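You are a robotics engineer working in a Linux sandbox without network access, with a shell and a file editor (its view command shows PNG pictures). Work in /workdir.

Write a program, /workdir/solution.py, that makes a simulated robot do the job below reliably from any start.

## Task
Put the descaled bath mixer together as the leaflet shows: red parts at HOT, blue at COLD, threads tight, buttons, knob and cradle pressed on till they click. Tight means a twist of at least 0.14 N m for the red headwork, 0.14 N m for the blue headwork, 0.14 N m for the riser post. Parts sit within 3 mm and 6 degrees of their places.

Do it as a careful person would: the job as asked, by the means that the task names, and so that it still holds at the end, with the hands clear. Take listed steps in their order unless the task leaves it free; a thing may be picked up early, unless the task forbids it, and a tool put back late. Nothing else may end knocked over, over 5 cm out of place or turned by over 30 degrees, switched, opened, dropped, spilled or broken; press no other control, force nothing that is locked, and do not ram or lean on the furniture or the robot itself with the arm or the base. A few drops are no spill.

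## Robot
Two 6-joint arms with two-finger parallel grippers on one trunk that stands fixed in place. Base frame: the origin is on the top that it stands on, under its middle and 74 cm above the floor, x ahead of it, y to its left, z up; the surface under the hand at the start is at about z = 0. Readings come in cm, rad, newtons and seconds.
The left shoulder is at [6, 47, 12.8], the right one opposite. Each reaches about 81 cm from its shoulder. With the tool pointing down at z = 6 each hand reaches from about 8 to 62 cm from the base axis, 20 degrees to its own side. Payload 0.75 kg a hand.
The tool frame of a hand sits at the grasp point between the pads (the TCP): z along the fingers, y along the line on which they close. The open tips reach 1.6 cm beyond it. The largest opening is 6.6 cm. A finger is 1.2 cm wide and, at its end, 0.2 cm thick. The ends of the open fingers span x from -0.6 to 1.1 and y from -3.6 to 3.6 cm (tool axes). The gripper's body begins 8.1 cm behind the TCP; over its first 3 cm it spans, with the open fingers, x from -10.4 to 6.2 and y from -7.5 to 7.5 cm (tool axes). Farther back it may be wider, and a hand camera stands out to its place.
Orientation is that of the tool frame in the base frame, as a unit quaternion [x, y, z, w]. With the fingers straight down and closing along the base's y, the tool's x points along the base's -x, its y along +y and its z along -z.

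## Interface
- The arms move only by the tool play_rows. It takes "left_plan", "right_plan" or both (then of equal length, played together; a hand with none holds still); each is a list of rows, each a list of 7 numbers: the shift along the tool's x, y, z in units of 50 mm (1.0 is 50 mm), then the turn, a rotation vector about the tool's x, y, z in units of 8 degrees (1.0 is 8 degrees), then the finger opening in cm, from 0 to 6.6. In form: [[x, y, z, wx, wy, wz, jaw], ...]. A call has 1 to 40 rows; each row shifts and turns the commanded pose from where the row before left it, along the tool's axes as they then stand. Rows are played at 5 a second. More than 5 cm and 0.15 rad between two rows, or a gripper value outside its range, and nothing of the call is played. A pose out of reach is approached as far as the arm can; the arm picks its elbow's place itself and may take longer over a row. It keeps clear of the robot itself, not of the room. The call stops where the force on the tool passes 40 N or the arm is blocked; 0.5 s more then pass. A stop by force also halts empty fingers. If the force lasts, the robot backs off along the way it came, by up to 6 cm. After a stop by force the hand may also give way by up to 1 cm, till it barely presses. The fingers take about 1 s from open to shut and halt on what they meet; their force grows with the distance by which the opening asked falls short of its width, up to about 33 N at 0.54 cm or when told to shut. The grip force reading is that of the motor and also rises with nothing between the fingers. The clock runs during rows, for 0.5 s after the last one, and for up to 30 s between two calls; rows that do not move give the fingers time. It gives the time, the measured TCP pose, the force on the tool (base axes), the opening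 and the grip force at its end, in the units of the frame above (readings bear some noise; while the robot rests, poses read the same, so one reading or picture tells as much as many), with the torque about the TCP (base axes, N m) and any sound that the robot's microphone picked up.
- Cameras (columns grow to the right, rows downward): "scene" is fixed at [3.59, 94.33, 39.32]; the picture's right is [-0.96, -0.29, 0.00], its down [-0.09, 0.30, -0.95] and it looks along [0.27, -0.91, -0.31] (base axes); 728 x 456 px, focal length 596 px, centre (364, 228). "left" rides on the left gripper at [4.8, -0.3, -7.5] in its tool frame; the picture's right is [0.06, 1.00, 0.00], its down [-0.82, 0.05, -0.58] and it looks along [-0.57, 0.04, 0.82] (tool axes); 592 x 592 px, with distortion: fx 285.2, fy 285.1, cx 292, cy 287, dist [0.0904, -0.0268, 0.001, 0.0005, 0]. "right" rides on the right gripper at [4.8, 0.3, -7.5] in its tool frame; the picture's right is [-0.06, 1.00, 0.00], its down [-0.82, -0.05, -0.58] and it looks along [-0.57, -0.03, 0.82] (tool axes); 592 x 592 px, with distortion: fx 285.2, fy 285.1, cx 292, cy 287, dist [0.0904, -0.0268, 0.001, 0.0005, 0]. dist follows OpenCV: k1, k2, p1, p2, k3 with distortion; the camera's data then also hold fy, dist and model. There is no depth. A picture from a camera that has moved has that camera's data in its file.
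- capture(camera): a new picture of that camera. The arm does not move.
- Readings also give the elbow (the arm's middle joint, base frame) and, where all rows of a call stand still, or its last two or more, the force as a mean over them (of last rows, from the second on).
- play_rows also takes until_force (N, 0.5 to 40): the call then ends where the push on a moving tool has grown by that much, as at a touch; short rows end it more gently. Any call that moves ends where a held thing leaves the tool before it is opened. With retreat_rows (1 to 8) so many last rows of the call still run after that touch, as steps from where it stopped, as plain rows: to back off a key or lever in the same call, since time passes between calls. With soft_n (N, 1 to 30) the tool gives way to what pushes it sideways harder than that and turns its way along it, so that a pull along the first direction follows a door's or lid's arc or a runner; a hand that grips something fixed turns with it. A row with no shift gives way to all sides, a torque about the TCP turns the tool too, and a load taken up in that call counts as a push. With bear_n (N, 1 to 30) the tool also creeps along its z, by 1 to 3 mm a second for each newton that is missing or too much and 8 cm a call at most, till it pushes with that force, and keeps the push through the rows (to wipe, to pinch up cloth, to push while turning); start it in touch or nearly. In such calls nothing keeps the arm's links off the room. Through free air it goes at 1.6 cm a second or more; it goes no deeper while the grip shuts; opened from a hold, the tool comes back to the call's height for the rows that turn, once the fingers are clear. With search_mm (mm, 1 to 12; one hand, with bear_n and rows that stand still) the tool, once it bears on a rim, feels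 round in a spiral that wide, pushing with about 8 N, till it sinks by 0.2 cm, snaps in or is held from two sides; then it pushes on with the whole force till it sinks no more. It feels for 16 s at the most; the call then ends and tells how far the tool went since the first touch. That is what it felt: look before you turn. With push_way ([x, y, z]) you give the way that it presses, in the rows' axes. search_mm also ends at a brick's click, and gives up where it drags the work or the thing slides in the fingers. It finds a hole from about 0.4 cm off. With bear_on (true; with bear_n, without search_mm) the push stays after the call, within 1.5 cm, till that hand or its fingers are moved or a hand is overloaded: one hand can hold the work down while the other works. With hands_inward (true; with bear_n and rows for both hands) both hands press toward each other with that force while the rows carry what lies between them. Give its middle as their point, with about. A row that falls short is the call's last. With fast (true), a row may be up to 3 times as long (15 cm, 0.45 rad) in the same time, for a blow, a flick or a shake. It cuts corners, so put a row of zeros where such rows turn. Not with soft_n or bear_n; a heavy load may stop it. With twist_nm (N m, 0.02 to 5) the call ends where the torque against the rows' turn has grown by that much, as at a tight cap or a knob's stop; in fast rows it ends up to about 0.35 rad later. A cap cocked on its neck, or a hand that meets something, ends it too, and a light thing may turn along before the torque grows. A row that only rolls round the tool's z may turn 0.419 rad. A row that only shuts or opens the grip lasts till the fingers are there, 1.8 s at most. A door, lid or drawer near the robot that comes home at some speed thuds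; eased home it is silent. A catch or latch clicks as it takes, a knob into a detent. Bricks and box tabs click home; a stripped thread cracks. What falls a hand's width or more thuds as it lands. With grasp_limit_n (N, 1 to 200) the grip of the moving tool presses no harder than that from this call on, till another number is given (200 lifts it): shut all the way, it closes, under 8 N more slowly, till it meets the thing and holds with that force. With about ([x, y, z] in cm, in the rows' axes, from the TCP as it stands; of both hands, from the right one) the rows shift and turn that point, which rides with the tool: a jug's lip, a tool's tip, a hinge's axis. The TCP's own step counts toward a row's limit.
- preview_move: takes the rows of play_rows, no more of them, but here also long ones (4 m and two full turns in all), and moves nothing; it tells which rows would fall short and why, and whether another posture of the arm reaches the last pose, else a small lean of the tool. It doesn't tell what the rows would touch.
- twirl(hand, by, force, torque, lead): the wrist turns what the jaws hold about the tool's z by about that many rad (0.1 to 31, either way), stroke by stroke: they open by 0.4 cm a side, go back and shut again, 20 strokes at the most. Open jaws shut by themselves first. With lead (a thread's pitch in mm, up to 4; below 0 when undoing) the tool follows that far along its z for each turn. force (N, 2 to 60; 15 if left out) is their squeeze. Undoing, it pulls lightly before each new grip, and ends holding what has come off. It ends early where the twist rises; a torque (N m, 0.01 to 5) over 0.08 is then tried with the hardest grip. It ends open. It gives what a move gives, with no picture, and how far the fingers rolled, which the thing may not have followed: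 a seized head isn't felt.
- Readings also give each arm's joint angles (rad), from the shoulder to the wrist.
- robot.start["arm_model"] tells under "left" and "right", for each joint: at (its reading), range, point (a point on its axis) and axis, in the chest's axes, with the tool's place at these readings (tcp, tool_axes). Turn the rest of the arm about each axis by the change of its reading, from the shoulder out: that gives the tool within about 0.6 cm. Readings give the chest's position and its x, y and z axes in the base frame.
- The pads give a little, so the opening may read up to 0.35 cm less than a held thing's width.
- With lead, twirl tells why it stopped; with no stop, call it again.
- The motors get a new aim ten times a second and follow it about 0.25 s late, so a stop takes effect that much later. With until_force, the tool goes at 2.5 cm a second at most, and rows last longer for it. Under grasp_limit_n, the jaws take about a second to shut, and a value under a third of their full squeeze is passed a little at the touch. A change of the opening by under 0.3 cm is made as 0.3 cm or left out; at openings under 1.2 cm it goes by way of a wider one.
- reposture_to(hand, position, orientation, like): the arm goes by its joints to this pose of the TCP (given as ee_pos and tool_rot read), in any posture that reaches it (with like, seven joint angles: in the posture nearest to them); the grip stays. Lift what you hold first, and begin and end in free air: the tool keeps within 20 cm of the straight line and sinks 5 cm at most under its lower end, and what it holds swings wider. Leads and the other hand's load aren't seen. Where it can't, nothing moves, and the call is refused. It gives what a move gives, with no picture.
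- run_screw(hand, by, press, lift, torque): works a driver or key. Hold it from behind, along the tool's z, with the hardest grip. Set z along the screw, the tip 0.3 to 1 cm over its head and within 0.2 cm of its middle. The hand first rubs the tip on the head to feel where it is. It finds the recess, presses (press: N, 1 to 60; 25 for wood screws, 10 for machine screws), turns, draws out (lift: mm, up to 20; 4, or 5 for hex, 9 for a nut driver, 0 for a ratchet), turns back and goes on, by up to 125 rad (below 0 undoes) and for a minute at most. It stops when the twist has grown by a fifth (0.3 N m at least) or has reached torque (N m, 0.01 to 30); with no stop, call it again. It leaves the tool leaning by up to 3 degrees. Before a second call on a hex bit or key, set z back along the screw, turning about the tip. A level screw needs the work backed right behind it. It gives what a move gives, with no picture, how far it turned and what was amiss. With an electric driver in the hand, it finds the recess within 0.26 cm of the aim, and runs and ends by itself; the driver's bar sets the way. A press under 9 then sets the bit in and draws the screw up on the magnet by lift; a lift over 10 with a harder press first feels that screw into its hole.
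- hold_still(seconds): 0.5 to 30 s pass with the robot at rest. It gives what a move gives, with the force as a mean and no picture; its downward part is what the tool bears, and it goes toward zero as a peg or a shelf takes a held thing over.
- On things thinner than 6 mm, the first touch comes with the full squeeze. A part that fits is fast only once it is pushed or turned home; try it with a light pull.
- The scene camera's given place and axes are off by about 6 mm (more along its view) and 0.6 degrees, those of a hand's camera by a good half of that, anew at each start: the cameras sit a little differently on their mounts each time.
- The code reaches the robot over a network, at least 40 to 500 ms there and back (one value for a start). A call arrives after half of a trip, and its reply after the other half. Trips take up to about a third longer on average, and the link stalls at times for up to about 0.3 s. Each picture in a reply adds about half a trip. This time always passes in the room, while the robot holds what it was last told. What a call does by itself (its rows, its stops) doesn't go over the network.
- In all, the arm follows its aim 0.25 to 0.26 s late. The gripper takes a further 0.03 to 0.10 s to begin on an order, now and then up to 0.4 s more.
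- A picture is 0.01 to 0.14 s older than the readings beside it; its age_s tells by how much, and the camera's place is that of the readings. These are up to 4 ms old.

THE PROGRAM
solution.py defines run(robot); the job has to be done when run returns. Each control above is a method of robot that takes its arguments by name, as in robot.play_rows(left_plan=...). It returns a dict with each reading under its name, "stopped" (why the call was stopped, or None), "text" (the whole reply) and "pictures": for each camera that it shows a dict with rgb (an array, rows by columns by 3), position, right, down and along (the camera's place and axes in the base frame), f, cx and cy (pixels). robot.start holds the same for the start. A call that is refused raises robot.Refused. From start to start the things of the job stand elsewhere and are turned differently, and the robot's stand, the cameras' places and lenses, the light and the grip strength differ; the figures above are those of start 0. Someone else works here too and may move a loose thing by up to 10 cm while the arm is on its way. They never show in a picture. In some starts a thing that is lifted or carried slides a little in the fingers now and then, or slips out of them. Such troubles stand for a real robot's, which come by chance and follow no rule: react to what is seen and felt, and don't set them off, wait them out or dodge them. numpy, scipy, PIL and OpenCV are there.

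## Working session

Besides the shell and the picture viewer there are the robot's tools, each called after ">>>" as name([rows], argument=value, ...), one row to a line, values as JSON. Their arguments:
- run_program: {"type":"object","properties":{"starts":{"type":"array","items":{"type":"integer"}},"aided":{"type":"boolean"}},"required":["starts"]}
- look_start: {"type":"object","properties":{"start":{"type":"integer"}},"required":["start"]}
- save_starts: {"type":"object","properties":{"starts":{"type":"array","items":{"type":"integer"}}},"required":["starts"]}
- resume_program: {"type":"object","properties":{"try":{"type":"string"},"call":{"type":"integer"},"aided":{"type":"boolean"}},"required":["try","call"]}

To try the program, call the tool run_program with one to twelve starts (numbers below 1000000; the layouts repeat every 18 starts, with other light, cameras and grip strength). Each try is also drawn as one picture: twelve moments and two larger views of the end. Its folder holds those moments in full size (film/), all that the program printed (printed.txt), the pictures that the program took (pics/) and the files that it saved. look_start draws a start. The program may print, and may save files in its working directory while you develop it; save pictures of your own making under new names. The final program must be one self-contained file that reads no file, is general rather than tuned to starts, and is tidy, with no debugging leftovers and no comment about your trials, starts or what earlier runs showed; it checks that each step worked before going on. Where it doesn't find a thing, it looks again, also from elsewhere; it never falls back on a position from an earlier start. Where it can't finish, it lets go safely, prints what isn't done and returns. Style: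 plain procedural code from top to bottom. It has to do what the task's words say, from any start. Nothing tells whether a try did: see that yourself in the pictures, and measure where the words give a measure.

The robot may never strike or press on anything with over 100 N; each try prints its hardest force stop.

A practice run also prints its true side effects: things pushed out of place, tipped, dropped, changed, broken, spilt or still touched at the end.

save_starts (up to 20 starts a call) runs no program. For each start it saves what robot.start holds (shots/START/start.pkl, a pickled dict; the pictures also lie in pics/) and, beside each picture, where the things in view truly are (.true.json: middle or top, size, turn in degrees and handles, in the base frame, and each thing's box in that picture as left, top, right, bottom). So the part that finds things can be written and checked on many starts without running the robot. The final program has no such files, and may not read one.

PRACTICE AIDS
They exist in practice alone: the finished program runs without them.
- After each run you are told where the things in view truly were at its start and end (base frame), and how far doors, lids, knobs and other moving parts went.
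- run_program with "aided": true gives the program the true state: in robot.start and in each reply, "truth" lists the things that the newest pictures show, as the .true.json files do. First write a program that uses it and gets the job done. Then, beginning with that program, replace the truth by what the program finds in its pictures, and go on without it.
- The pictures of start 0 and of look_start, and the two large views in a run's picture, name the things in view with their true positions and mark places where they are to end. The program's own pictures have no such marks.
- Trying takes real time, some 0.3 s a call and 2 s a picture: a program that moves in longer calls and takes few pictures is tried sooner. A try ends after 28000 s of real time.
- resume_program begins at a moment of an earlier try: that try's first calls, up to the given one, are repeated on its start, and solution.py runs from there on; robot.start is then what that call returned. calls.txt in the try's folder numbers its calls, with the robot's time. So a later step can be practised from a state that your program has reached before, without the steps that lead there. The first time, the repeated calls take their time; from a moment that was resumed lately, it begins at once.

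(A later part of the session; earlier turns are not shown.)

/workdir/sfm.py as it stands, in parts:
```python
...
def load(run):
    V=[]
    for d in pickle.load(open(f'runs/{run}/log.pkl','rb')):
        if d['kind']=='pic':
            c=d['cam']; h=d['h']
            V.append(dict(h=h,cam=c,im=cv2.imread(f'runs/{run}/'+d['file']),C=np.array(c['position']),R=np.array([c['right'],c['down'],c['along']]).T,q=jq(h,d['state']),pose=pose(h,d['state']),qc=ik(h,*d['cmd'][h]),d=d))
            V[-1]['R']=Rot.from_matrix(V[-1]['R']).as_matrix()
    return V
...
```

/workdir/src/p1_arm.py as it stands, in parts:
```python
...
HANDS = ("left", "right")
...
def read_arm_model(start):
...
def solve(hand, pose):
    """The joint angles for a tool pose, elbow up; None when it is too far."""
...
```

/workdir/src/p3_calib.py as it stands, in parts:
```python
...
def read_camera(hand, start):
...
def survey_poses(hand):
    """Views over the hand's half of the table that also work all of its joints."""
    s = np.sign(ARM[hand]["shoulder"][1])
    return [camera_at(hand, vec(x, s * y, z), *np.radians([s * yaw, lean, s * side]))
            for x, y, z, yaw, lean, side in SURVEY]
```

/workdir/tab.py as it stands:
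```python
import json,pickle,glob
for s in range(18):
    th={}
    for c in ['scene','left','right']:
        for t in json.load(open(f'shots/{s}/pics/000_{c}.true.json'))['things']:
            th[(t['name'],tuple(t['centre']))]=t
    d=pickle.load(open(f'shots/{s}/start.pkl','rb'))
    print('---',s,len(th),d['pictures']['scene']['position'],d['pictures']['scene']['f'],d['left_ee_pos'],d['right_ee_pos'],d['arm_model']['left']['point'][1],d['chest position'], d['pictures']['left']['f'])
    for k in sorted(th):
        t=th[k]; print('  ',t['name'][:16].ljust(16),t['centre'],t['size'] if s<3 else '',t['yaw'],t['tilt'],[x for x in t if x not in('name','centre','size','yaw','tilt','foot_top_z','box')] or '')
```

```bash
cd /workdir && ls && cat src/p1_arm.py src/p2_motion.py
```

```text
__pycache__
a.txt
b.txt
base0.py
boot.py
build.py
crops.py
dev0.py
devhook.py
errm.py
fing.pkl
fr.py
kin.py
kin0.py
lib.py
m_survey.py
mont.py
pics
runs
sfm.py
shots
solution.py
src
start0
t_cal.py
t_fing.py
tab.py
v
"""Puts the bath mixer together with two arms and their hand cameras.

Lengths are in cm and angles in rad.  A pose is a pair (position, rotation matrix).
"""
import cv2
import numpy as np
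from scipy.linalg import block_diag
from scipy.spatial.transform import Rotation

HANDS = ("left", "right")
OPEN = 6.6
UP = np.array([0.0, 0.0, 1.0])
EYE = np.eye(3)
DOWN = np.diag([-1.0, 1.0, -1.0])
ORIGIN = (np.zeros(3), EYE)
ARM = {hand: {} for hand in HANDS}
JOB = {}


# ---------------------------------------------------------------- geometry

def vec(*values):
    return np.array(values, float)


def norm(v):
    return np.linalg.norm(v, axis=-1)


def unit(v):
    return v / np.maximum(norm(v), 1e-12)[..., None]


def rot_x(a):
    c, s = np.cos(a), np.sin(a)
    return np.array([[1, 0, 0], [0, c, -s], [0, s, c]])


def rot_y(a):
    c, s = np.cos(a), np.sin(a)
    return np.array([[c, 0, s], [0, 1, 0], [-s, 0, c]])


def rot_z(a):
    c, s = np.cos(a), np.sin(a)
    return np.array([[c, -s, 0], [s, c, 0], [0, 0, 1]])


def rot(v):
    return cv2.Rodrigues(np.array(v, float))[0]


def rotvec(R):
    return Rotation.from_matrix(R).as_rotvec()


def swing(a, b):
    """The shortest rotation that takes direction a to direction b."""
    axis = np.cross(a, b)
    if norm(axis) < 1e-9:
        return EYE if a @ b > 0 else rot(np.pi * unit(np.cross(a, vec(0.6, 0.7, 0.4))))
    return rot(unit(axis) * np.arctan2(norm(axis), a @ b))


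def angle(a, b):
    return np.arctan2(norm(np.cross(a, b)), a @ b)


def chain(a, b):
    return a[0] + a[1] @ b[0], a[1] @ b[1]


def inverse(a):
    return -a[1].T @ a[0], a[1].T


def carry(pose, points):
    return points @ pose[1].T + pose[0]


def local(pose, points):
    return (points - pose[0]) @ pose[1]


def shifted(pose, by):
    return pose[0] + by, pose[1]


def nudged(pose, step):
    return pose[0] + step[:3], rot(step[3:]) @ pose[1]


def gap(a, b):
    """The shift and the turn that lead from pose b to pose a."""
    return np.r_[a[0] - b[0], rotvec(a[1] @ b[1].T)]


def lever(r):
    """Maps a shift and a turn about some point to those about a point r away from it."""
    A = np.eye(6)
    A[:3, 3:] = np.cross(EYE, r).T
    return A


# ---------------------------------------------------------------- the arms' kinematics

def read_arm_model(start):
    for hand in HANDS:
        model = start["arm_model"][hand]
        used = [j for j in range(7) if any(model["axis"][j])]
        frame, points, signs = ORIGIN, [], []
        for j, way in zip(used, (2, 1, 1, 2, 1, 2)):
            point, axis = vec(*model["point"][j]), unit(vec(*model["axis"][j]))
            points.append(carry(frame, point))
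            signs.append(np.sign(frame[1][way] @ axis))
            back = rot(-axis * model["at"][j])
            frame = chain(frame, (point - back @ point, back))
        limits = np.array(model["range"])[used]
        ARM[hand].update(
            shoulder=vec(*start["chest position"]) + points[1], upper=(points[2] - points[1]) * vec(1, 0, 1),
            fore=norm(points[4] - points[2]), hand=norm(carry(frame, vec(*model["tcp"])) - points[4]),
            used=used, signs=vec(*signs), low=limits[:, 0], high=limits[:, 1],
            cal=np.zeros(24), play=np.zeros(6), finger_shift=np.zeros(3))


def links(hand, q):
    """The tool's pose, and each joint's axis and a point on it."""
    arm = ARM[hand]
    waist = rot_z(q[0])
    elbow = arm["shoulder"] + waist @ rot_y(q[1]) @ arm["upper"]
    fore = waist @ rot_y(q[1] + q[2]) @ rot_z(q[3])
    wrist = elbow + arm["fore"] * fore[:, 2]
    R = fore @ rot_y(q[4]) @ rot_z(q[5])
    axes = np.array([UP, waist[:, 1], waist[:, 1], fore[:, 2], fore[:, 1], R[:, 2]])
    points = np.array([arm["shoulder"], arm["shoulder"], elbow, wrist, wrist, wrist])
    return (wrist + arm["hand"] * R[:, 2], R), axes, points


def forward(hand, q):
    return links(hand, q)[0]


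def jacobian(hand, q, point=None):
    pose, axes, points = links(hand, q)
    return np.vstack([np.cross(axes, (pose[0] if point is None else point) - points).T, axes.T])


def solve(hand, pose):
    """The joint angles for a tool pose, elbow up; None when it is too far."""
    arm = ARM[hand]
    w = pose[0] - arm["hand"] * pose[1][:, 2] - arm["shoulder"]
    upper, fore = norm(arm["upper"]), arm["fore"]
    c = (w @ w - upper ** 2 - fore ** 2) / (2 * upper * fore)
    if abs(c) > 1:
        return None
    bend, crank = np.arccos(c), np.arctan2(arm["upper"][0], arm["upper"][2])
    waist = np.arctan2(w[1], w[0])
    lift = np.arctan2(np.hypot(w[0], w[1]), w[2]) - np.arctan2(fore * np.sin(bend), upper + fore * c)
    M = (rot_z(waist) @ rot_y(lift + bend)).T @ pose[1]
    return vec(waist, lift - crank, bend + crank, np.arctan2(M[1, 2], M[0, 2]),
               np.arccos(np.clip(M[2, 2], -1, 1)), np.arctan2(M[2, 1], -M[2, 0]))


def weight_torques(hand, q):
    """Roughly what the arm's own weight loads each joint with, in N m."""
    pose, axes, points = links(hand, q)
    spots = np.array([0.3 * points[1] + 0.7 * points[2], 0.65 * points[2] + 0.35 * points[3],
                      0.15 * points[2] + 0.85 * points[3], carry(pose, vec(0, 0, -15)), carry(pose, vec(-1, 0, -10))])
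    kilos = np.triu(np.ones((6, 5)), -1) * vec(0.8, 0.3, 0.4, 0.1, 0.6)
    moments = kilos @ spots - kilos.sum(1)[:, None] * points
    return 0.0981 * (moments[:, 0] * axes[:, 1] - moments[:, 1] * axes[:, 0])


def joint_error(hand, q, play):
    """How far the joints truly are from their readings: offset, sag under weight, and backlash."""
    cal = ARM[hand]["cal"]
    return cal[:6] + cal[6:12] * weight_torques(hand, q) + cal[12:18] * play


def true_tool(hand, q, play):
    return forward(hand, q + joint_error(hand, q, play))


def camera_mount(hand):
    arm = ARM[hand]
    return nudged(arm["mount"], arm["cal"][18:])


# ---------------------------------------------------------------- moving the arms
# The joints are soft and have friction: a joint only follows once its command is a band's width
# ahead of it.  "lag" is how far each command is ahead, and every move makes up for it.

STIFFNESS = vec(43, 265, 227, 10.4, 37, 10.4)


def friction(hand, q):
    """The middle and the half width of the band by which each command may lead its joint."""
    load = weight_torques(hand, q)
    return (vec(0, -2.9 * load[1], 0, 22 * load[3], 5 * load[4], 0) / 1000,
            vec(1.8, 9.5 + 1.7 * abs(load[1]), 9.5, 3.8, 6.5, 5.5) / 1000)


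def take_readings(reply):
    for hand in HANDS:
        arm = ARM[hand]
        q = solve(hand, read_pose(hand, reply))
        joints = vec(*reply[hand + "_joint angles"])[arm["used"]] * arm["signs"]
        q = joints if q is None or abs(q - joints).max() > 0.02 else q
        arm["play"] = np.clip(arm["play"] + (q - arm.get("q", q)) / 0.003, -1, 1)
        arm.update(q=q, opening=reply[hand + "_opening"], force=vec(*reply[hand + "_ft_force"]),
                   torque=vec(*reply[hand + "_torque"]))
    JOB["reply"] = reply


def tool(hand):
    """Where the tool truly is."""
    return true_tool(hand, ARM[hand]["q"], ARM[hand]["play"])


def joints_for(hand, pose):
    """The joint readings at which the tool truly is at this pose."""
    q = solve(hand, pose)
    if q is None:
        return None
    return q - joint_error(hand, q - ARM[hand]["cal"][:6], ARM[hand]["play"])


def send(hand, aims, jaw=None, **options):
    """Plays a row for each commanded set of joint angles."""
    arm = ARM[hand]
    arm["jaw"] = arm["jaw"] if jaw is None else float(np.clip(jaw, 0, OPEN))
    last = arm["q"] + friction(hand, arm["q"])[0] + arm["lag"]
    pose, rows = forward(hand, last), []
    for aim in aims:
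        whole = gap(forward(hand, aim), pose)
        count = int(max(norm(whole[:3]) / 4.0, norm(whole[3:]) / 0.125)) + 1
        if abs(aim - last)[:5].max() < 1e-9:
            count = int(abs(aim - last)[5] / 0.3) + 1
        for k in range(1, count + 1):
            new = forward(hand, last + (aim - last) * k / count)
            step = chain(inverse(pose), new)
            rows.append([*map(float, np.r_[step[0] / 5, np.degrees(rotvec(step[1])) / 8]), arm["jaw"]])
            pose = new
        last = aim
    for k in range(0, len(rows), 40):
        reply = JOB["robot"].play_rows(**{hand + "_plan": rows[k:k + 40]}, **options)
        take_readings(reply)
        if reply["stopped"]:
            dbg("stopped", reply["stopped"])  #DEV
            arm["lag"] = np.zeros(6)
            return False
    arm["lag"] = last - arm["q"] - friction(hand, arm["q"])[0]
    return True


def follow(hand, path, jaw=None, rest=1, free=True, least=0.0006, **options):
    """Takes the joints through a list of readings, making up for their friction."""
    arm = ARM[hand]
    at, aims = arm["q"].copy(), []
    side = np.clip(arm["lag"] / friction(hand, at)[1], -1, 1)
    moved = np.zeros(6, bool)
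    for q in path:
        moves = abs(q - at) > least
        side, at, moved = np.where(moves, np.sign(q - at), side), np.where(moves, q, at), moved | moves
        middle, band = friction(hand, at)
        aims.append(at + middle + side * band)
    start = arm["q"]
    done = send(hand, aims + aims[-1:] * rest, jaw, **options)
    dbg("follow", hand, np.round(1000 * (arm["q"] - start)), np.round(1000 * (arm["q"] - at), 1), level=2)  #DEV
    if done and free:
        went = moved & (abs(arm["q"] - start) > 0.0012) | (abs(arm["lag"]) > band) & (abs(arm["lag"]) < band + 0.02)
        arm["lag"] = np.where(went, np.where(moved, side, np.sign(arm["lag"])) * band, arm["lag"])
    return done


def joint_line(hand, start, end):
    count = 1
    while True:
        path = [start + (end - start) * k / count for k in range(count + 1)]
        poses = [forward(hand, q) for q in path]
        steps = np.array([gap(a, b) for a, b in zip(poses, poses[1:])])
        over = max(norm(steps[:, :3]).max() / 3.2, norm(steps[:, 3:]).max() / 0.11)
        if over <= 1:
            return path[1:]
        count = max(count + 1, int(count * over))


def straight_line(hand, start, end, step=1.5):
    """Joint readings along a straight line between two true poses; None where it leaves the arm's reach."""
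    whole = gap(end, start)
    count = int(max(norm(whole[:3]) / step, norm(whole[3:]) / 0.08)) + 1
    path = [joints_for(hand, nudged(start, whole * k / count)) for k in range(1, count + 1)]
    return None if any(q is None for q in path) else path


def set_jaw(hand, opening, **options):
    arm = ARM[hand]
    aim = arm["q"] + friction(hand, arm["q"])[0] + arm["lag"]
    send(hand, [aim, aim], opening, **options)


def look(hand):
    reply = JOB["robot"].capture(camera=hand)
    return make_view(hand, reply["pictures"][hand], ARM[hand]["opening"])


def begin(robot):
    JOB["robot"] = robot
    read_arm_model(robot.start)
    take_readings(robot.start)
    for hand in HANDS:
        read_camera(hand, robot.start)
        ARM[hand].update(lag=np.zeros(6), jaw=min(OPEN, ARM[hand]["opening"]))


def camera_at(hand, place, yaw, lean=0.0, side=0.0):
    """The tool pose with the camera at a place, looking toward yaw, leaning up and sideways."""
    R = rot_z(yaw) @ rot_y(-lean) @ rot_x(side) @ DOWN
    return place - R @ ARM[hand]["mount"][0], R
```

```bash
cd /workdir && cat src/p3_calib.py && cat m_survey.py build.py devhook.py lib.py
```

```text
# ---------------------------------------------------------------- pictures and self-calibration

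CAL_SPREAD = np.r_[0.02, 0.02, 0.02, 0.07, 0.04, 0.07,
                   1e-5, 0.002, 0.005, 0.012, 0.012, 1e-5,
                   [0.0015] * 6, [0.3] * 3, [0.004] * 3]
VIEW_SPREAD = np.r_[[0.04] * 3, [0.0015] * 3]


def read_pose(hand, reply):
    return vec(*reply[hand + "_ee_pos"]), Rotation.from_quat(reply[hand + "_tool_rot"]).as_matrix()


def picture_pose(picture):
    axes = np.array([picture["right"], picture["down"], picture["along"]]).T
    return vec(*picture["position"]), Rotation.from_matrix(axes).as_matrix()


def read_camera(hand, start):
    picture = start["pictures"][hand]
    height, width = picture["rgb"].shape[:2]
    K = np.array([[picture["f"], 0, picture["cx"]], [0, picture.get("fy", picture["f"]), picture["cy"]], [0, 0, 1]])
    ideal = K.copy()
    ideal[1, 1] = K[0, 0]
    maps = cv2.initUndistortRectifyMap(K, vec(*picture.get("dist", [0] * 5)), None, ideal, (width, height), cv2.CV_32FC1)
    ARM[hand].update(
        mount=chain(inverse(read_pose(hand, start)), picture_pose(picture)), f=K[0, 0], centre=K[:2, 2], maps=maps,
        inside=(maps[0] > 2) & (maps[0] < width - 3) & (maps[1] > 2) & (maps[1] < height - 3))


def make_view(hand, picture, jaw):
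    arm = ARM[hand]
    view = {"hand": hand, "jaw": jaw, "play": arm["play"].copy(),
            "q": solve(hand, chain(picture_pose(picture), inverse(arm["mount"]))),
            "rgb": cv2.remap(picture["rgb"], *arm["maps"], cv2.INTER_CUBIC, borderMode=cv2.BORDER_REPLICATE)}
    view["camera"] = expected_camera(view)
    return view


def expected_camera(view):
    return chain(true_tool(view["hand"], view["q"], view["play"]), camera_mount(view["hand"]))


def project(view, points):
    """Pixels and depths of points that are given in the camera's frame."""
    arm = ARM[view["hand"]]
    depth = np.maximum(points[..., 2], 0.5)
    return arm["f"] * points[..., :2] / depth[..., None] + arm["centre"], depth


def sight(view, pixels):
    """The directions in which pixels look, in the base frame."""
    arm = ARM[view["hand"]]
    flat = (pixels - arm["centre"]) / arm["f"]
    return unit(np.concatenate([flat, np.ones_like(flat[..., :1])], -1) @ view["camera"][1].T)


def find_features(view):
    grey = cv2.cvtColor(view["rgb"], cv2.COLOR_RGB2GRAY)
    free = cv2.erode(clear_pixels(view).astype(np.uint8), np.ones((21, 21), np.uint8))
    spots, looks = cv2.SIFT_create(1500, contrastThreshold=0.012).detectAndCompute(grey, free)
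    view["spots"] = np.array([spot.pt for spot in spots]) - 0.25
    view["looks"] = np.sqrt(looks / looks.sum(1, keepdims=True))


def match_features(a, b):
    alike = a["looks"] @ b["looks"].T
    i, j = np.arange(len(alike)), alike.argmax(1)
    best, mutual = alike[i, j], alike.argmax(0)[j] == i
    alike[i, j] = 0
    good = mutual & (1 - best < 0.64 * (1 - alike.max(1)))
    return i[good], j[good]


def link_features(views, matches, tolerance):
    """Groups the matches that agree with the cameras' places into tracks of one point each."""
    parent = {}

    def root(node):
        while parent.setdefault(node, node) != node:
            node = parent[node]
        return node

    for (a, b), (i, j) in matches.items():
        one, two = sight(views[a], views[a]["spots"][i]), sight(views[b], views[b]["spots"][j])
        base = unit(views[a]["camera"][0] - views[b]["camera"][0])
        n1, n2 = np.cross(one, base), np.cross(two, base)
        miss = (n1 * two).sum(1) / np.sqrt((n1 ** 2 + n2 ** 2).sum(1))
        good = (abs(miss) < tolerance) & ((two - one) @ base > -tolerance) & ((n1 * n2).sum(1) > 0)
        i, j = i[good], j[good]
        if tolerance > 0.05:
            if len(i) < 12:
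                continue
            rays = [local(views[k]["camera"], views[k]["camera"][0] + r[good]) for k, r in ((a, one), (b, two))]
            agree = cv2.findEssentialMat(*[r[:, :2] / r[:, 2:] for r in rays], EYE, cv2.RANSAC, 0.999, 0.0035)[1]
            if agree is None or agree.sum() < 12:
                continue
            i, j = i[agree[:, 0] > 0], j[agree[:, 0] > 0]
        for m, n in zip(i, j):
            parent[root((a, m))] = root((b, n))
    tracks = {}
    for node in list(parent):
        tracks.setdefault(root(node), []).append(node)
    least = 3 if tolerance > 0.005 else 2
    return [track for track in tracks.values() if len(track) >= least and len({k for k, _ in track}) == len(track)]


def calibration_slopes(view):
    """How the camera's pose depends on the calibration of its arm."""
    hand, q = view["hand"], view["q"]
    J = jacobian(hand, q + joint_error(hand, q, view["play"]), view["camera"][0])
    R = true_tool(hand, q, view["play"])[1]
    return np.hstack([J, J * weight_torques(hand, q), J * view["play"], block_diag(R, R)])


def adjust_bundle(views, tracks, rounds, widest):
    """Fits the cameras' poses, the points seen and both arms' calibrations to the tracks."""
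    seen = np.array([k for track in tracks for k, _ in track])
    which = np.array([n for n, track in enumerate(tracks) for _ in track])
    pixels = np.array([views[k]["spots"][i] for track in tracks for k, i in track])
    f = np.array([ARM[view["hand"]]["f"] for view in views])[seen, None]
    flat = (pixels - np.array([ARM[view["hand"]]["centre"] for view in views])[seen]) / f
    count, size = len(views), 30.0
    middle = np.mean([view["camera"][0] for view in views], 0)

    def cameras():
        return ((np.array([view["camera"][0] for view in views])[seen] - middle) / size,
                np.array([view["camera"][1] for view in views])[seen])

    def total(index, values, length):
        out = np.zeros((length,) + values.shape[1:])
        np.add.at(out, index, values)
        return out

    C, R = cameras()
    rays = unit(np.einsum("nij,nj->ni", R, np.c_[flat, np.ones(len(flat))]))
    first = np.unique(which, return_index=True)[1]
    guesses = C[first, None] + rays[first, None] * np.geomspace(0.25, 15, 16)[:, None]
    miss = total(which, norm(unit(guesses[which] - C[:, None]) - rays[:, None]), len(tracks))
    X = unit(np.c_[guesses[np.arange(len(tracks)), miss.argmin(1)], np.ones(len(tracks))])
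    for turn in range(rounds):
        C, R = cameras()
        w = X[which, :3] - C * X[which, 3:]
        y = np.einsum("nji,nj->ni", R, w)
        y[:, 2] = np.maximum(y[:, 2], 1e-3)
        error = f * (y[:, :2] / y[:, 2:] - flat)
        slope = np.concatenate([np.eye(2) / y[:, 2, None, None], -(y[:, :2] / y[:, 2:] ** 2)[:, :, None]], 2)
        slope = f[:, None] * slope @ R.transpose(0, 2, 1)
        width = max(0.6, widest * 0.7 ** turn)
        weight = 1 / np.sqrt(width ** 2 + (error ** 2).sum(1))[:, None, None]
        Jc = weight * np.concatenate([-slope * X[which, 3, None, None] / size, np.cross(slope, w[:, None])], 2)
        Jp = weight * np.concatenate([slope, -slope @ C[:, :, None]], 2)
        r = weight * error[:, :, None]
        JcT, JpT = Jc.transpose(0, 2, 1), Jp.transpose(0, 2, 1)
        give = np.linalg.inv(total(which, JpT @ Jp, len(X)) + 1e4 * X[:, :, None] * X[:, None] + 10 * np.eye(4))
        pull = total(which, JpT @ r, len(X))
        B, BG = np.zeros((2, count, 6, len(X), 4))
        B[seen, :, which] = JcT @ Jp
        BG[seen, :, which] = JcT @ Jp @ give[which]
        B, BG = B.reshape(6 * count, -1), BG.reshape(6 * count, -1)
        spread = np.tile(CAL_SPREAD, 2)
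        H = block_diag(block_diag(*total(seen, JcT @ Jc, count)) - BG @ B.T, np.diag(spread ** -2))
        g = np.r_[total(seen, JcT @ r, count).ravel() - BG @ pull.ravel(),
                  np.concatenate([ARM[hand]["cal"] for hand in HANDS]) / spread ** 2]
        for k, view in enumerate(views):
            A, at = np.zeros((6, len(g))), 6 * count + 24 * HANDS.index(view["hand"])
            A[:, 6 * k:6 * k + 6], A[:, at:at + 24] = np.eye(6), -calibration_slopes(view)
            A /= VIEW_SPREAD[:, None]
            H += A.T @ A
            g += A.T @ (gap(view["camera"], expected_camera(view)) / VIEW_SPREAD)
        for k, hand in enumerate(HANDS):
            if "mount_seen" in ARM[hand]:
                at = slice(6 * count + 24 * k + 18, 6 * count + 24 * k + 24)
                value, firmness = ARM[hand]["mount_seen"]
                H[at, at] += firmness
                g[at] += firmness @ (ARM[hand]["cal"][18:] - value)
        step = -np.linalg.solve(H, g)
        X = unit(X - (give @ (pull + (B.T @ step[:6 * count]).reshape(-1, 4, 1)))[:, :, 0])
        for view, part in zip(views, step[:6 * count].reshape(-1, 6)):
            view["camera"] = nudged(view["camera"], part)
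        for hand, part in zip(HANDS, step[6 * count:].reshape(2, -1)):
            ARM[hand]["cal"] = ARM[hand]["cal"] + part
    JOB["cal_cov"] = np.linalg.inv(H)[6 * count:, 6 * count:]  #DEV
    return np.bincount(seen[norm(error) < 1.2], minlength=count)


def calibrate(views):
    """Finds the arms' errors from what the pictures have in common; tells each picture's support."""
    for view in views:
        if "spots" not in view:
            find_features(view)
    matches = {(a, b): match_features(views[a], views[b]) for a in range(len(views)) for b in range(a)}
    for tolerance, rounds, widest in ((0.2, 16, 30), (0.015, 10, 6), (0.004, 8, 3)):
        tracks = link_features(views, matches, tolerance)
        if len(tracks) < 30:
            return np.zeros(len(views))
        support = adjust_bundle(views, tracks, rounds, widest)
    return support


SURVEY = ((13, 30, 29, 0, -5, 0), (19, 37, 27, -90, 5, 10), (27, 33, 30, 0, -12, -12), (37, 40, 28, -60, -5, 0),
          (41, 30, 29, 30, -15, 0), (40, 25, 27, 140, -5, -8), (29, 13, 28, 80, 0, 0), (21, 7, 29, 5, -8, 0),
          (29, 13, 29, -65, -5, 5))


def survey_poses(hand):
    """Views over the hand's half of the table that also work all of its joints."""
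    s = np.sign(ARM[hand]["shoulder"][1])
    return [camera_at(hand, vec(x, s * y, z), *np.radians([s * yaw, lean, s * side]))
            for x, y, z, yaw, lean, side in SURVEY]
def run(robot):
    begin(robot)
    park={h:solve(h,(vec(20,np.sign(ARM[h]['shoulder'][1])*44,24),DOWN)) for h in HANDS}
    def go(h,q,**k): follow(h,joint_line(h,ARM[h]['q'],q),**k)
    def shot(h,tag):
        v=look(h); stash('view',tag=tag,hand=h,q=v['q'],play=v['play'],jaw=v['jaw'],other=dict(q=ARM['left']['q'],jaw=ARM['left']['opening']))
    go('right',park['right'])
    for h in HANDS:
        for p in survey_poses(h): go(h,solve(h,p)); shot(h,'survey')
        go(h,park[h])
    if abs(robot.start['left_ee_pos'][0]-31.33)<0.3:
        for h in HANDS:
            go(h,solve(h,(vec(15,np.sign(ARM[h]['shoulder'][1])*14,12),rot_y(0.3)@DOWN)))
            for j in (6.6,4.0,2.0,0.6,0):
                set_jaw(h,j); dbg('jaw',j,ARM[h]['opening']); shot(h,'jaw')
            set_jaw(h,6.6); go(h,park[h])
        for cam,yaw,lean in ((vec(27,-10,24),rad(90),rad(55)),(vec(27,-7,16),rad(90),rad(65))):
            go('right',solve('right',camera_at('right',cam,yaw,lean)))
            for y,j in ((0,6.6),(90,6.6),(90,1.0),(45,1.0),(-90,1.0)):
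                go('left',solve('left',(vec(27,17,18),rot_z(rad(y))@DOWN)),jaw=j); shot('right','grip')
        h='left'; rng=np.random.default_rng(0); base=(vec(33,12,18),DOWN)
        go('right',park['right'])
        for k in range(8):
            tgt=shifted(base,rng.normal(0,1.5,3)); q=joints_for(h,tgt)
            for it in range(3):
                follow(h,[q],rest=0 if k%2 else 1); dbg('fine',k,it,10*(tool(h)[0]-tgt[0]))
rad=np.radians
"""build.py [main.py]  -> dev solution.py ; build.py final -> clean solution.py"""
import sys,glob,re
src=''.join(open(f).read() for f in sorted(glob.glob('/workdir/src/p*.py')))
if sys.argv[1:]==['final']:
    out=''.join(l for l in src.splitlines(True) if not l.rstrip().endswith('#DEV'))
else:
    main=open(sys.argv[1]).read() if len(sys.argv)>1 else ''
    out=("import os,sys\nos.environ['OMP_NUM_THREADS']=os.environ['OPENBLAS_NUM_THREADS']='1'\nsys.path.insert(0,'/workdir')\nfrom devhook import *\n"+src+'\ncv2.setNumThreads(1)\n'+main+
         "\n_run=run\ndef run(robot):\n    try: _run(Wrap(robot))\n    finally: dbg('END wall',round(time.time()-T0),'cpu',round(time.process_time()))\n")
compile(out,'solution.py','exec'); open('/workdir/solution.py','w').write(out); print('built',len(out.splitlines()),'lines')
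"""dev: wraps the robot so that every call and reply is recorded; dbg() goes to dbg.txt"""
import pickle,time,os,cv2,numpy as np
T0=time.time(); REC=[]; LAST={'t':0.0,'n':0,'truth':None}
def dbg(*a,level=1):
    with np.printoptions(precision=2,suppress=True,linewidth=220):
        s=' '.join(('%.3g'%x if isinstance(x,(float,np.floating)) else str(x)) for x in a)
    with open('dbg.txt','a') as f: f.write(('  ' if level>1 else '')+'[%d %.0fs] '%(LAST['n'],LAST['t'])+s+'\n')
def keep(name,k,r):
    d={a:b for a,b in r.items() if a!='pictures'}; d['pictures']={}
    for c,p in r.get('pictures',{}).items():
        f='im%04d_%s.png'%(LAST['n'],c[0]); cv2.imwrite(f,p['rgb'][:,:,::-1]); d['pictures'][c]=dict({a:b for a,b in p.items() if a!='rgb'},file=f)
    LAST['t']=r.get('time',LAST['t']); LAST['truth']=r.get('truth',LAST['truth'])
    with open('rec.pkl','ab') as f: pickle.dump((LAST['n'],name,k,d,time.time()-T0),f)
def stash(kind,**k):
    with open('stash.pkl','ab') as f: pickle.dump((LAST['n'],kind,k),f)
class Wrap:
    def __init__(s,robot): s.r=robot; s.start=robot.start; s.Refused=robot.Refused; keep('start',{},robot.start)
    def __getattr__(s,name):
        def f(**k):
            r=getattr(s.r,name)(**k); LAST['n']+=1; keep(name,k,r); return r
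        return f
"""dev: load the src modules into one namespace, plus helpers for old recordings"""
import os
os.environ.setdefault('OMP_NUM_THREADS','1'); os.environ.setdefault('OPENBLAS_NUM_THREADS','1')
import glob,pickle,sys,time
def dbg(*a,**k): pass
for _f in sorted(glob.glob('/workdir/src/p*.py')): exec(compile(open(_f).read(),_f,'exec'))
np.set_printoptions(precision=2,suppress=True,linewidth=170); cv2.setNumThreads(1)
from mont import mont
deg=np.degrees; rad=np.radians
if 'clear_pixels' not in globals():
    def clear_pixels(v):
        m=ARM[v['hand']]['inside'].astype(np.uint8)
        cv2.fillPoly(m,[np.array([[0,235],[205,205],[205,250],[60,592],[0,592]]),np.array([[592,235],[378,205],[378,250],[510,592],[592,592]])],0); return m>0
def load_old(run):
    st=pickle.load(open(f'/workdir/shots/{run.split("start")[1]}/start.pkl','rb')); read_arm_model(st)
    for h in HANDS: read_camera(h,st); ARM[h].pop('mount_seen',None)
    V=[]; prev={}
    for d in pickle.load(open(f'/workdir/runs/{run}/log.pkl','rb')):
        h=d['h']
        if d['kind']=='play':
            q=solve(h,read_pose(h,d))
            if h in prev: ARM[h]['play']=np.clip(ARM[h]['play']+(q-prev[h])/0.004,-1,1)
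            prev[h]=q
        else:
            pic=dict(d['cam'],rgb=cv2.imread(f'/workdir/runs/{run}/'+d['file'])[:,:,::-1].copy())
            v=make_view(h,pic,6.6); v['thing']=d.get('thing'); v['truth']=d.get('truth'); v['name']=run[4:]+' '+d['file'][2:5]; V.append(v)
    return V
def load_cal(run):
    V=load_old(run); cal,cams=pickle.load(open(f'/workdir/runs/{run}/cal.pkl','rb'))
    for h in HANDS: ARM[h]['cal']=cal[h]
    for v,c in zip(V,cams): v['camera']=c
    return V
```

```bash
cd /workdir && sed -i 's/(40, 25, 27, 140, -5, -8)/(40, 25, 27, 122, -5, -8)/' src/p3_calib.py && python3 build.py m_survey.py && python3 - <<'E'
from lib import *
st=pickle.load(open('shots/0/start.pkl','rb')); read_arm_model(st)
for h in HANDS:
    read_camera(h,st)
    for p in survey_poses(h): print(h,p[0],solve(h,p))
E
python3 tab.py | head -60
```

```text
built 568 lines
left [17.06 30.29 21.11] [-0.92 -0.49  2.1  -0.07  1.59 -0.92]
left [20.59 31.64 20.1 ] [-0.89 -0.61  2.22  0.08  1.36  0.67]
left [30.09 31.73 21.78] [-0.38 -0.18  1.84 -0.27  1.6  -0.39]
left [39.29 36.63 20.11] [-0.33  0.01  1.65  0.06  1.55  0.71]
left [43.13 31.57 20.53] [-0.3   0.26  1.32 -0.19  1.74 -0.84]
left [38.48 28.85 19.14] [-0.56 -0.04  1.75  0.09  1.29 -2.71]
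left [29.53 17.71 20.5 ] [-0.89  0.06  1.58  0.    1.51 -2.29]
left [24.61  7.61 20.91] [-1.07  0.3   1.23 -0.13  1.66 -1.17]
left [31.58  9.71 21.16] [-1.01  0.38  1.1   0.1   1.73  0.14]
right [ 17.08 -30.41  21.33] [ 0.91 -0.49  2.09  0.07  1.6   0.91]
right [ 20.67 -31.67  20.33] [ 0.88 -0.61  2.21 -0.08  1.37 -0.67]
right [ 30.13 -31.88  21.96] [ 0.37 -0.18  1.83  0.27  1.61  0.39]
right [ 39.39 -36.67  20.33] [ 0.33  0.01  1.64 -0.06  1.55 -0.71]
right [ 43.12 -31.69  20.73] [0.3  0.26 1.32 0.19 1.74 0.84]
right [ 38.36 -28.78  19.34] [ 0.56 -0.04  1.75 -0.09  1.3   2.71]
right [ 29.42 -17.73  20.71] [0.9  0.05 1.57 0.   1.51 2.29]
right [24.62 -7.73 21.12] [1.07 0.3  1.23 0.13 1.67 1.17]
right [31.67 -9.74 21.39] [ 1.01  0.39  1.08 -0.1   1.74 -0.14]
--- 0 16 [ 3.59 94.33 39.32] 596.0 [39.67, 30.56, 23.09] [28.8, -3.02, 25.18] [6.0, 47.0, 0.0] [0.0, -0.03, 12.78] 285.2
   bath mixer body  [33.8, 4.1, 4.6] [27.0, 15.2, 9.2] -94.0 0 
   bell shroud      [42.0, 20.7, 2.2] [4.1, 4.1, 3.1] 9.0 21 
   bell shroud      [47.2, 42.3, 2.0] [4.1, 4.1, 3.1] -56.0 13 
   blue headwork    [47.1, 34.9, 2.1] [2.6, 3.0, 6.8] -26.0 90 
   blue index butto [22.2, 12.6, 0.7] [2.1, 2.1, 1.4] -145.0 0 
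   cross handle     [21.1, -31.8, 1.8] [5.6, 5.6, 2.0] -76.0 0 
   cross handle     [23.8, -20.8, 1.8] [5.6, 5.6, 2.0] -172.0 0 
   diverter knob    [35.9, 24.3, 1.9] [2.1, 2.1, 2.2] 179.0 0 
   diverter piston  [31.2, 25.8, 2.4] [1.6, 1.6, 3.2] -102.0 0 
   handset cradle   [31.2, -30.9, 3.1] [8.2, 4.5, 4.6] -94.0 0 
   red headwork     [25.4, 43.2, 1.1] [2.6, 3.0, 6.8] 128.0 98 
   red index button [26.2, 30.5, 1.5] [2.1, 2.1, 1.4] 33.0 0 
   riser post       [32.0, -19.4, 6.2] [3.6, 3.6, 10.7] -94.0 0 
   shower handset   [39.0, -26.5, 3.4] [19.9, 5.2, 4.7] -94.0 6 
   washer jumper    [31.7, 36.3, 2.3] [1.8, 1.8, 3.0] -176.0 0 
   washer jumper    [36.9, 40.8, 2.3] [1.8, 1.8, 3.0] -4.0 0 
--- 1 16 [-49.72  54.71  33.05] 626.4 [29.93, 18.95, 28.35] [34.03, -10.04, 22.9] [6.0, 47.0, 0.0] [0.01, 0.0, 12.79] 285.2
   bath mixer body  [31.0, 1.8, 4.6] [27.0, 15.2, 9.2] -80.0 0 
   bell shroud      [36.5, 22.8, 2.4] [4.1, 4.1, 3.1] -154.0 0 
   bell shroud      [37.3, 31.7, 2.1] [4.1, 4.1, 3.1] -161.0 18 
   blue headwork    [33.8, 37.5, 2.1] [2.6, 3.0, 6.8] -72.0 90 
   blue index butto [21.7, 21.7, 1.5] [2.1, 2.1, 1.4] 103.0 0 
   cross handle     [25.7, -32.5, 1.3] [5.6, 5.6, 2.0] -37.0 33 
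   cross handle     [28.7, -21.3, 1.8] [5.6, 5.6, 2.0] -79.0 0 
   diverter knob    [25.5, 22.0, 1.9] [2.1, 2.1, 2.2] -80.0 0 
   diverter piston  [29.2, 30.3, 2.4] [1.6, 1.6, 3.2] -96.0 0 
   handset cradle   [37.5, -32.3, 3.1] [8.2, 4.5, 4.6] -79.0 0 
   red headwork     [25.2, 26.5, 2.1] [2.6, 3.0, 6.8] 141.0 90 
   red index button [19.1, 25.6, 1.5] [2.1, 2.1, 1.4] -80.0 0 
   riser post       [35.5, -22.5, 2.1] [3.6, 3.6, 10.7] 122.0 96 
   shower handset   [43.9, -26.0, 3.4] [19.9, 5.2, 4.7] -79.0 7 
   washer jumper    [12.0, 27.8, 0.6] [1.8, 1.8, 3.0] -87.0 104 
   washer jumper    [28.9, 33.8, 2.3] [1.8, 1.8, 3.0] -1.0 0 
--- 2 16 [-48.77  50.46  38.03] 626.4 [32.27, 14.77, 27.84] [33.43, -11.69, 22.97] [6.0, 47.0, 0.0] [0.01, 0.01, 12.8] 285.2
   bath mixer body  [27.8, -1.1, 4.6] [27.0, 15.2, 9.2] 117.0 0 
   bell shroud      [20.6, 33.4, 2.4] [4.1, 4.1, 3.1] -147.0 0 
   bell shroud      [23.4, 23.9, 2.4] [4.1, 4.1, 3.1] 115.0 0 
   blue headwork    [31.7, 25.5, 4.2] [2.6, 3.0, 6.8] -76.0 0 
   blue index butto [16.2, 14.4, 1.5] [2.1, 2.1, 1.4] 90.0 0 
   cross handle     [28.4, -25.8, 1.8] [5.6, 5.6, 2.0] 162.0 0 
   cross handle     [30.9, -39.4, 1.8] [5.6, 5.6, 2.0] 155.0 0 
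   diverter knob    [24.1, 17.6, 1.9] [2.1, 2.1, 2.2] -76.0 0 
   diverter piston  [28.5, 35.2, 2.4] [1.6, 1.6, 3.2] 140.0 0 
   handset cradle   [39.9, -36.4, 3.1] [8.2, 4.5, 4.6] -76.0 0 
   red headwork     [33.3, 33.6, 1.3] [2.6, 3.0, 6.8] 40.0 90 
   red index button [13.7, 19.5, 1.1] [2.1, 2.1, 1.4] -45.0 28 
   riser post       [37.0, -25.3, 6.2] [3.6, 3.6, 10.7] -76.0 0 
   shower handset   [45.9, -29.8, 3.4] [19.9, 5.2, 4.7] -76.0 6 
   washer jumper    [10.0, 22.6, 0.6] [1.8, 1.8, 3.0] -71.0 104 
   washer jumper    [16.1, 25.6, 2.3] [1.8, 1.8, 3.0] -76.0 0 
--- 3 16 [ 19.42 -89.1   51.52] 626.4 [30.99, 17.24, 23.17] [33.29, -12.12, 23.05] [6.0, 47.0, 0.0] [-0.01, -0.0, 12.78] 285.2
   bath mixer body  [35.4, 1.7, 4.6]  105.0 0 
   bell shroud      [24.4, 35.1, 2.4]  -75.0 0 
   bell shroud      [26.2, 28.3, 2.4]  -75.0 0 
   blue headwork    [33.1, 33.7, 1.8]  -36.0 101 
   blue index butto [20.2, 3.0, 0.7]  -40.0 0 
   cross handle     [32.5, -22.5, 1.8]  -79.0 0 
   cross handle     [34.1, -30.8, 1.8]  -79.0 0 
   diverter knob    [25.4, 22.2, 1.9]  -75.0 0 Traceback (most recent call last):
  File "/workdir/tab.py", line 10, in <module>
    t=th[k]; print('  ',t['name'][:16].ljust(16),t['centre'],t['size'] if s<3 else '',t['yaw'],t['tilt'],[x for x in t if x not in('name','centre','size','yaw','tilt','foot_top_z','box')] or '')
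             ~~~~~^^^^^^^^^^^^^^^^^^^^^^^^^^^^^^^^^^^^^^^^^^^^^^^^^^^^^^^^^^^^^^^^^^^^^^^^^^^^^^^^^^^^^^^^^^^^^^^^^^^^^^^^^^^^^^^^^^^^^^^^^^^^^^^^^^^^^^^^^^^^^^^^^^^^^^^^^^^^^^^^^^^^^^^^^^^^^^^^
BrokenPipeError: [Errno 32] Broken pipe
```

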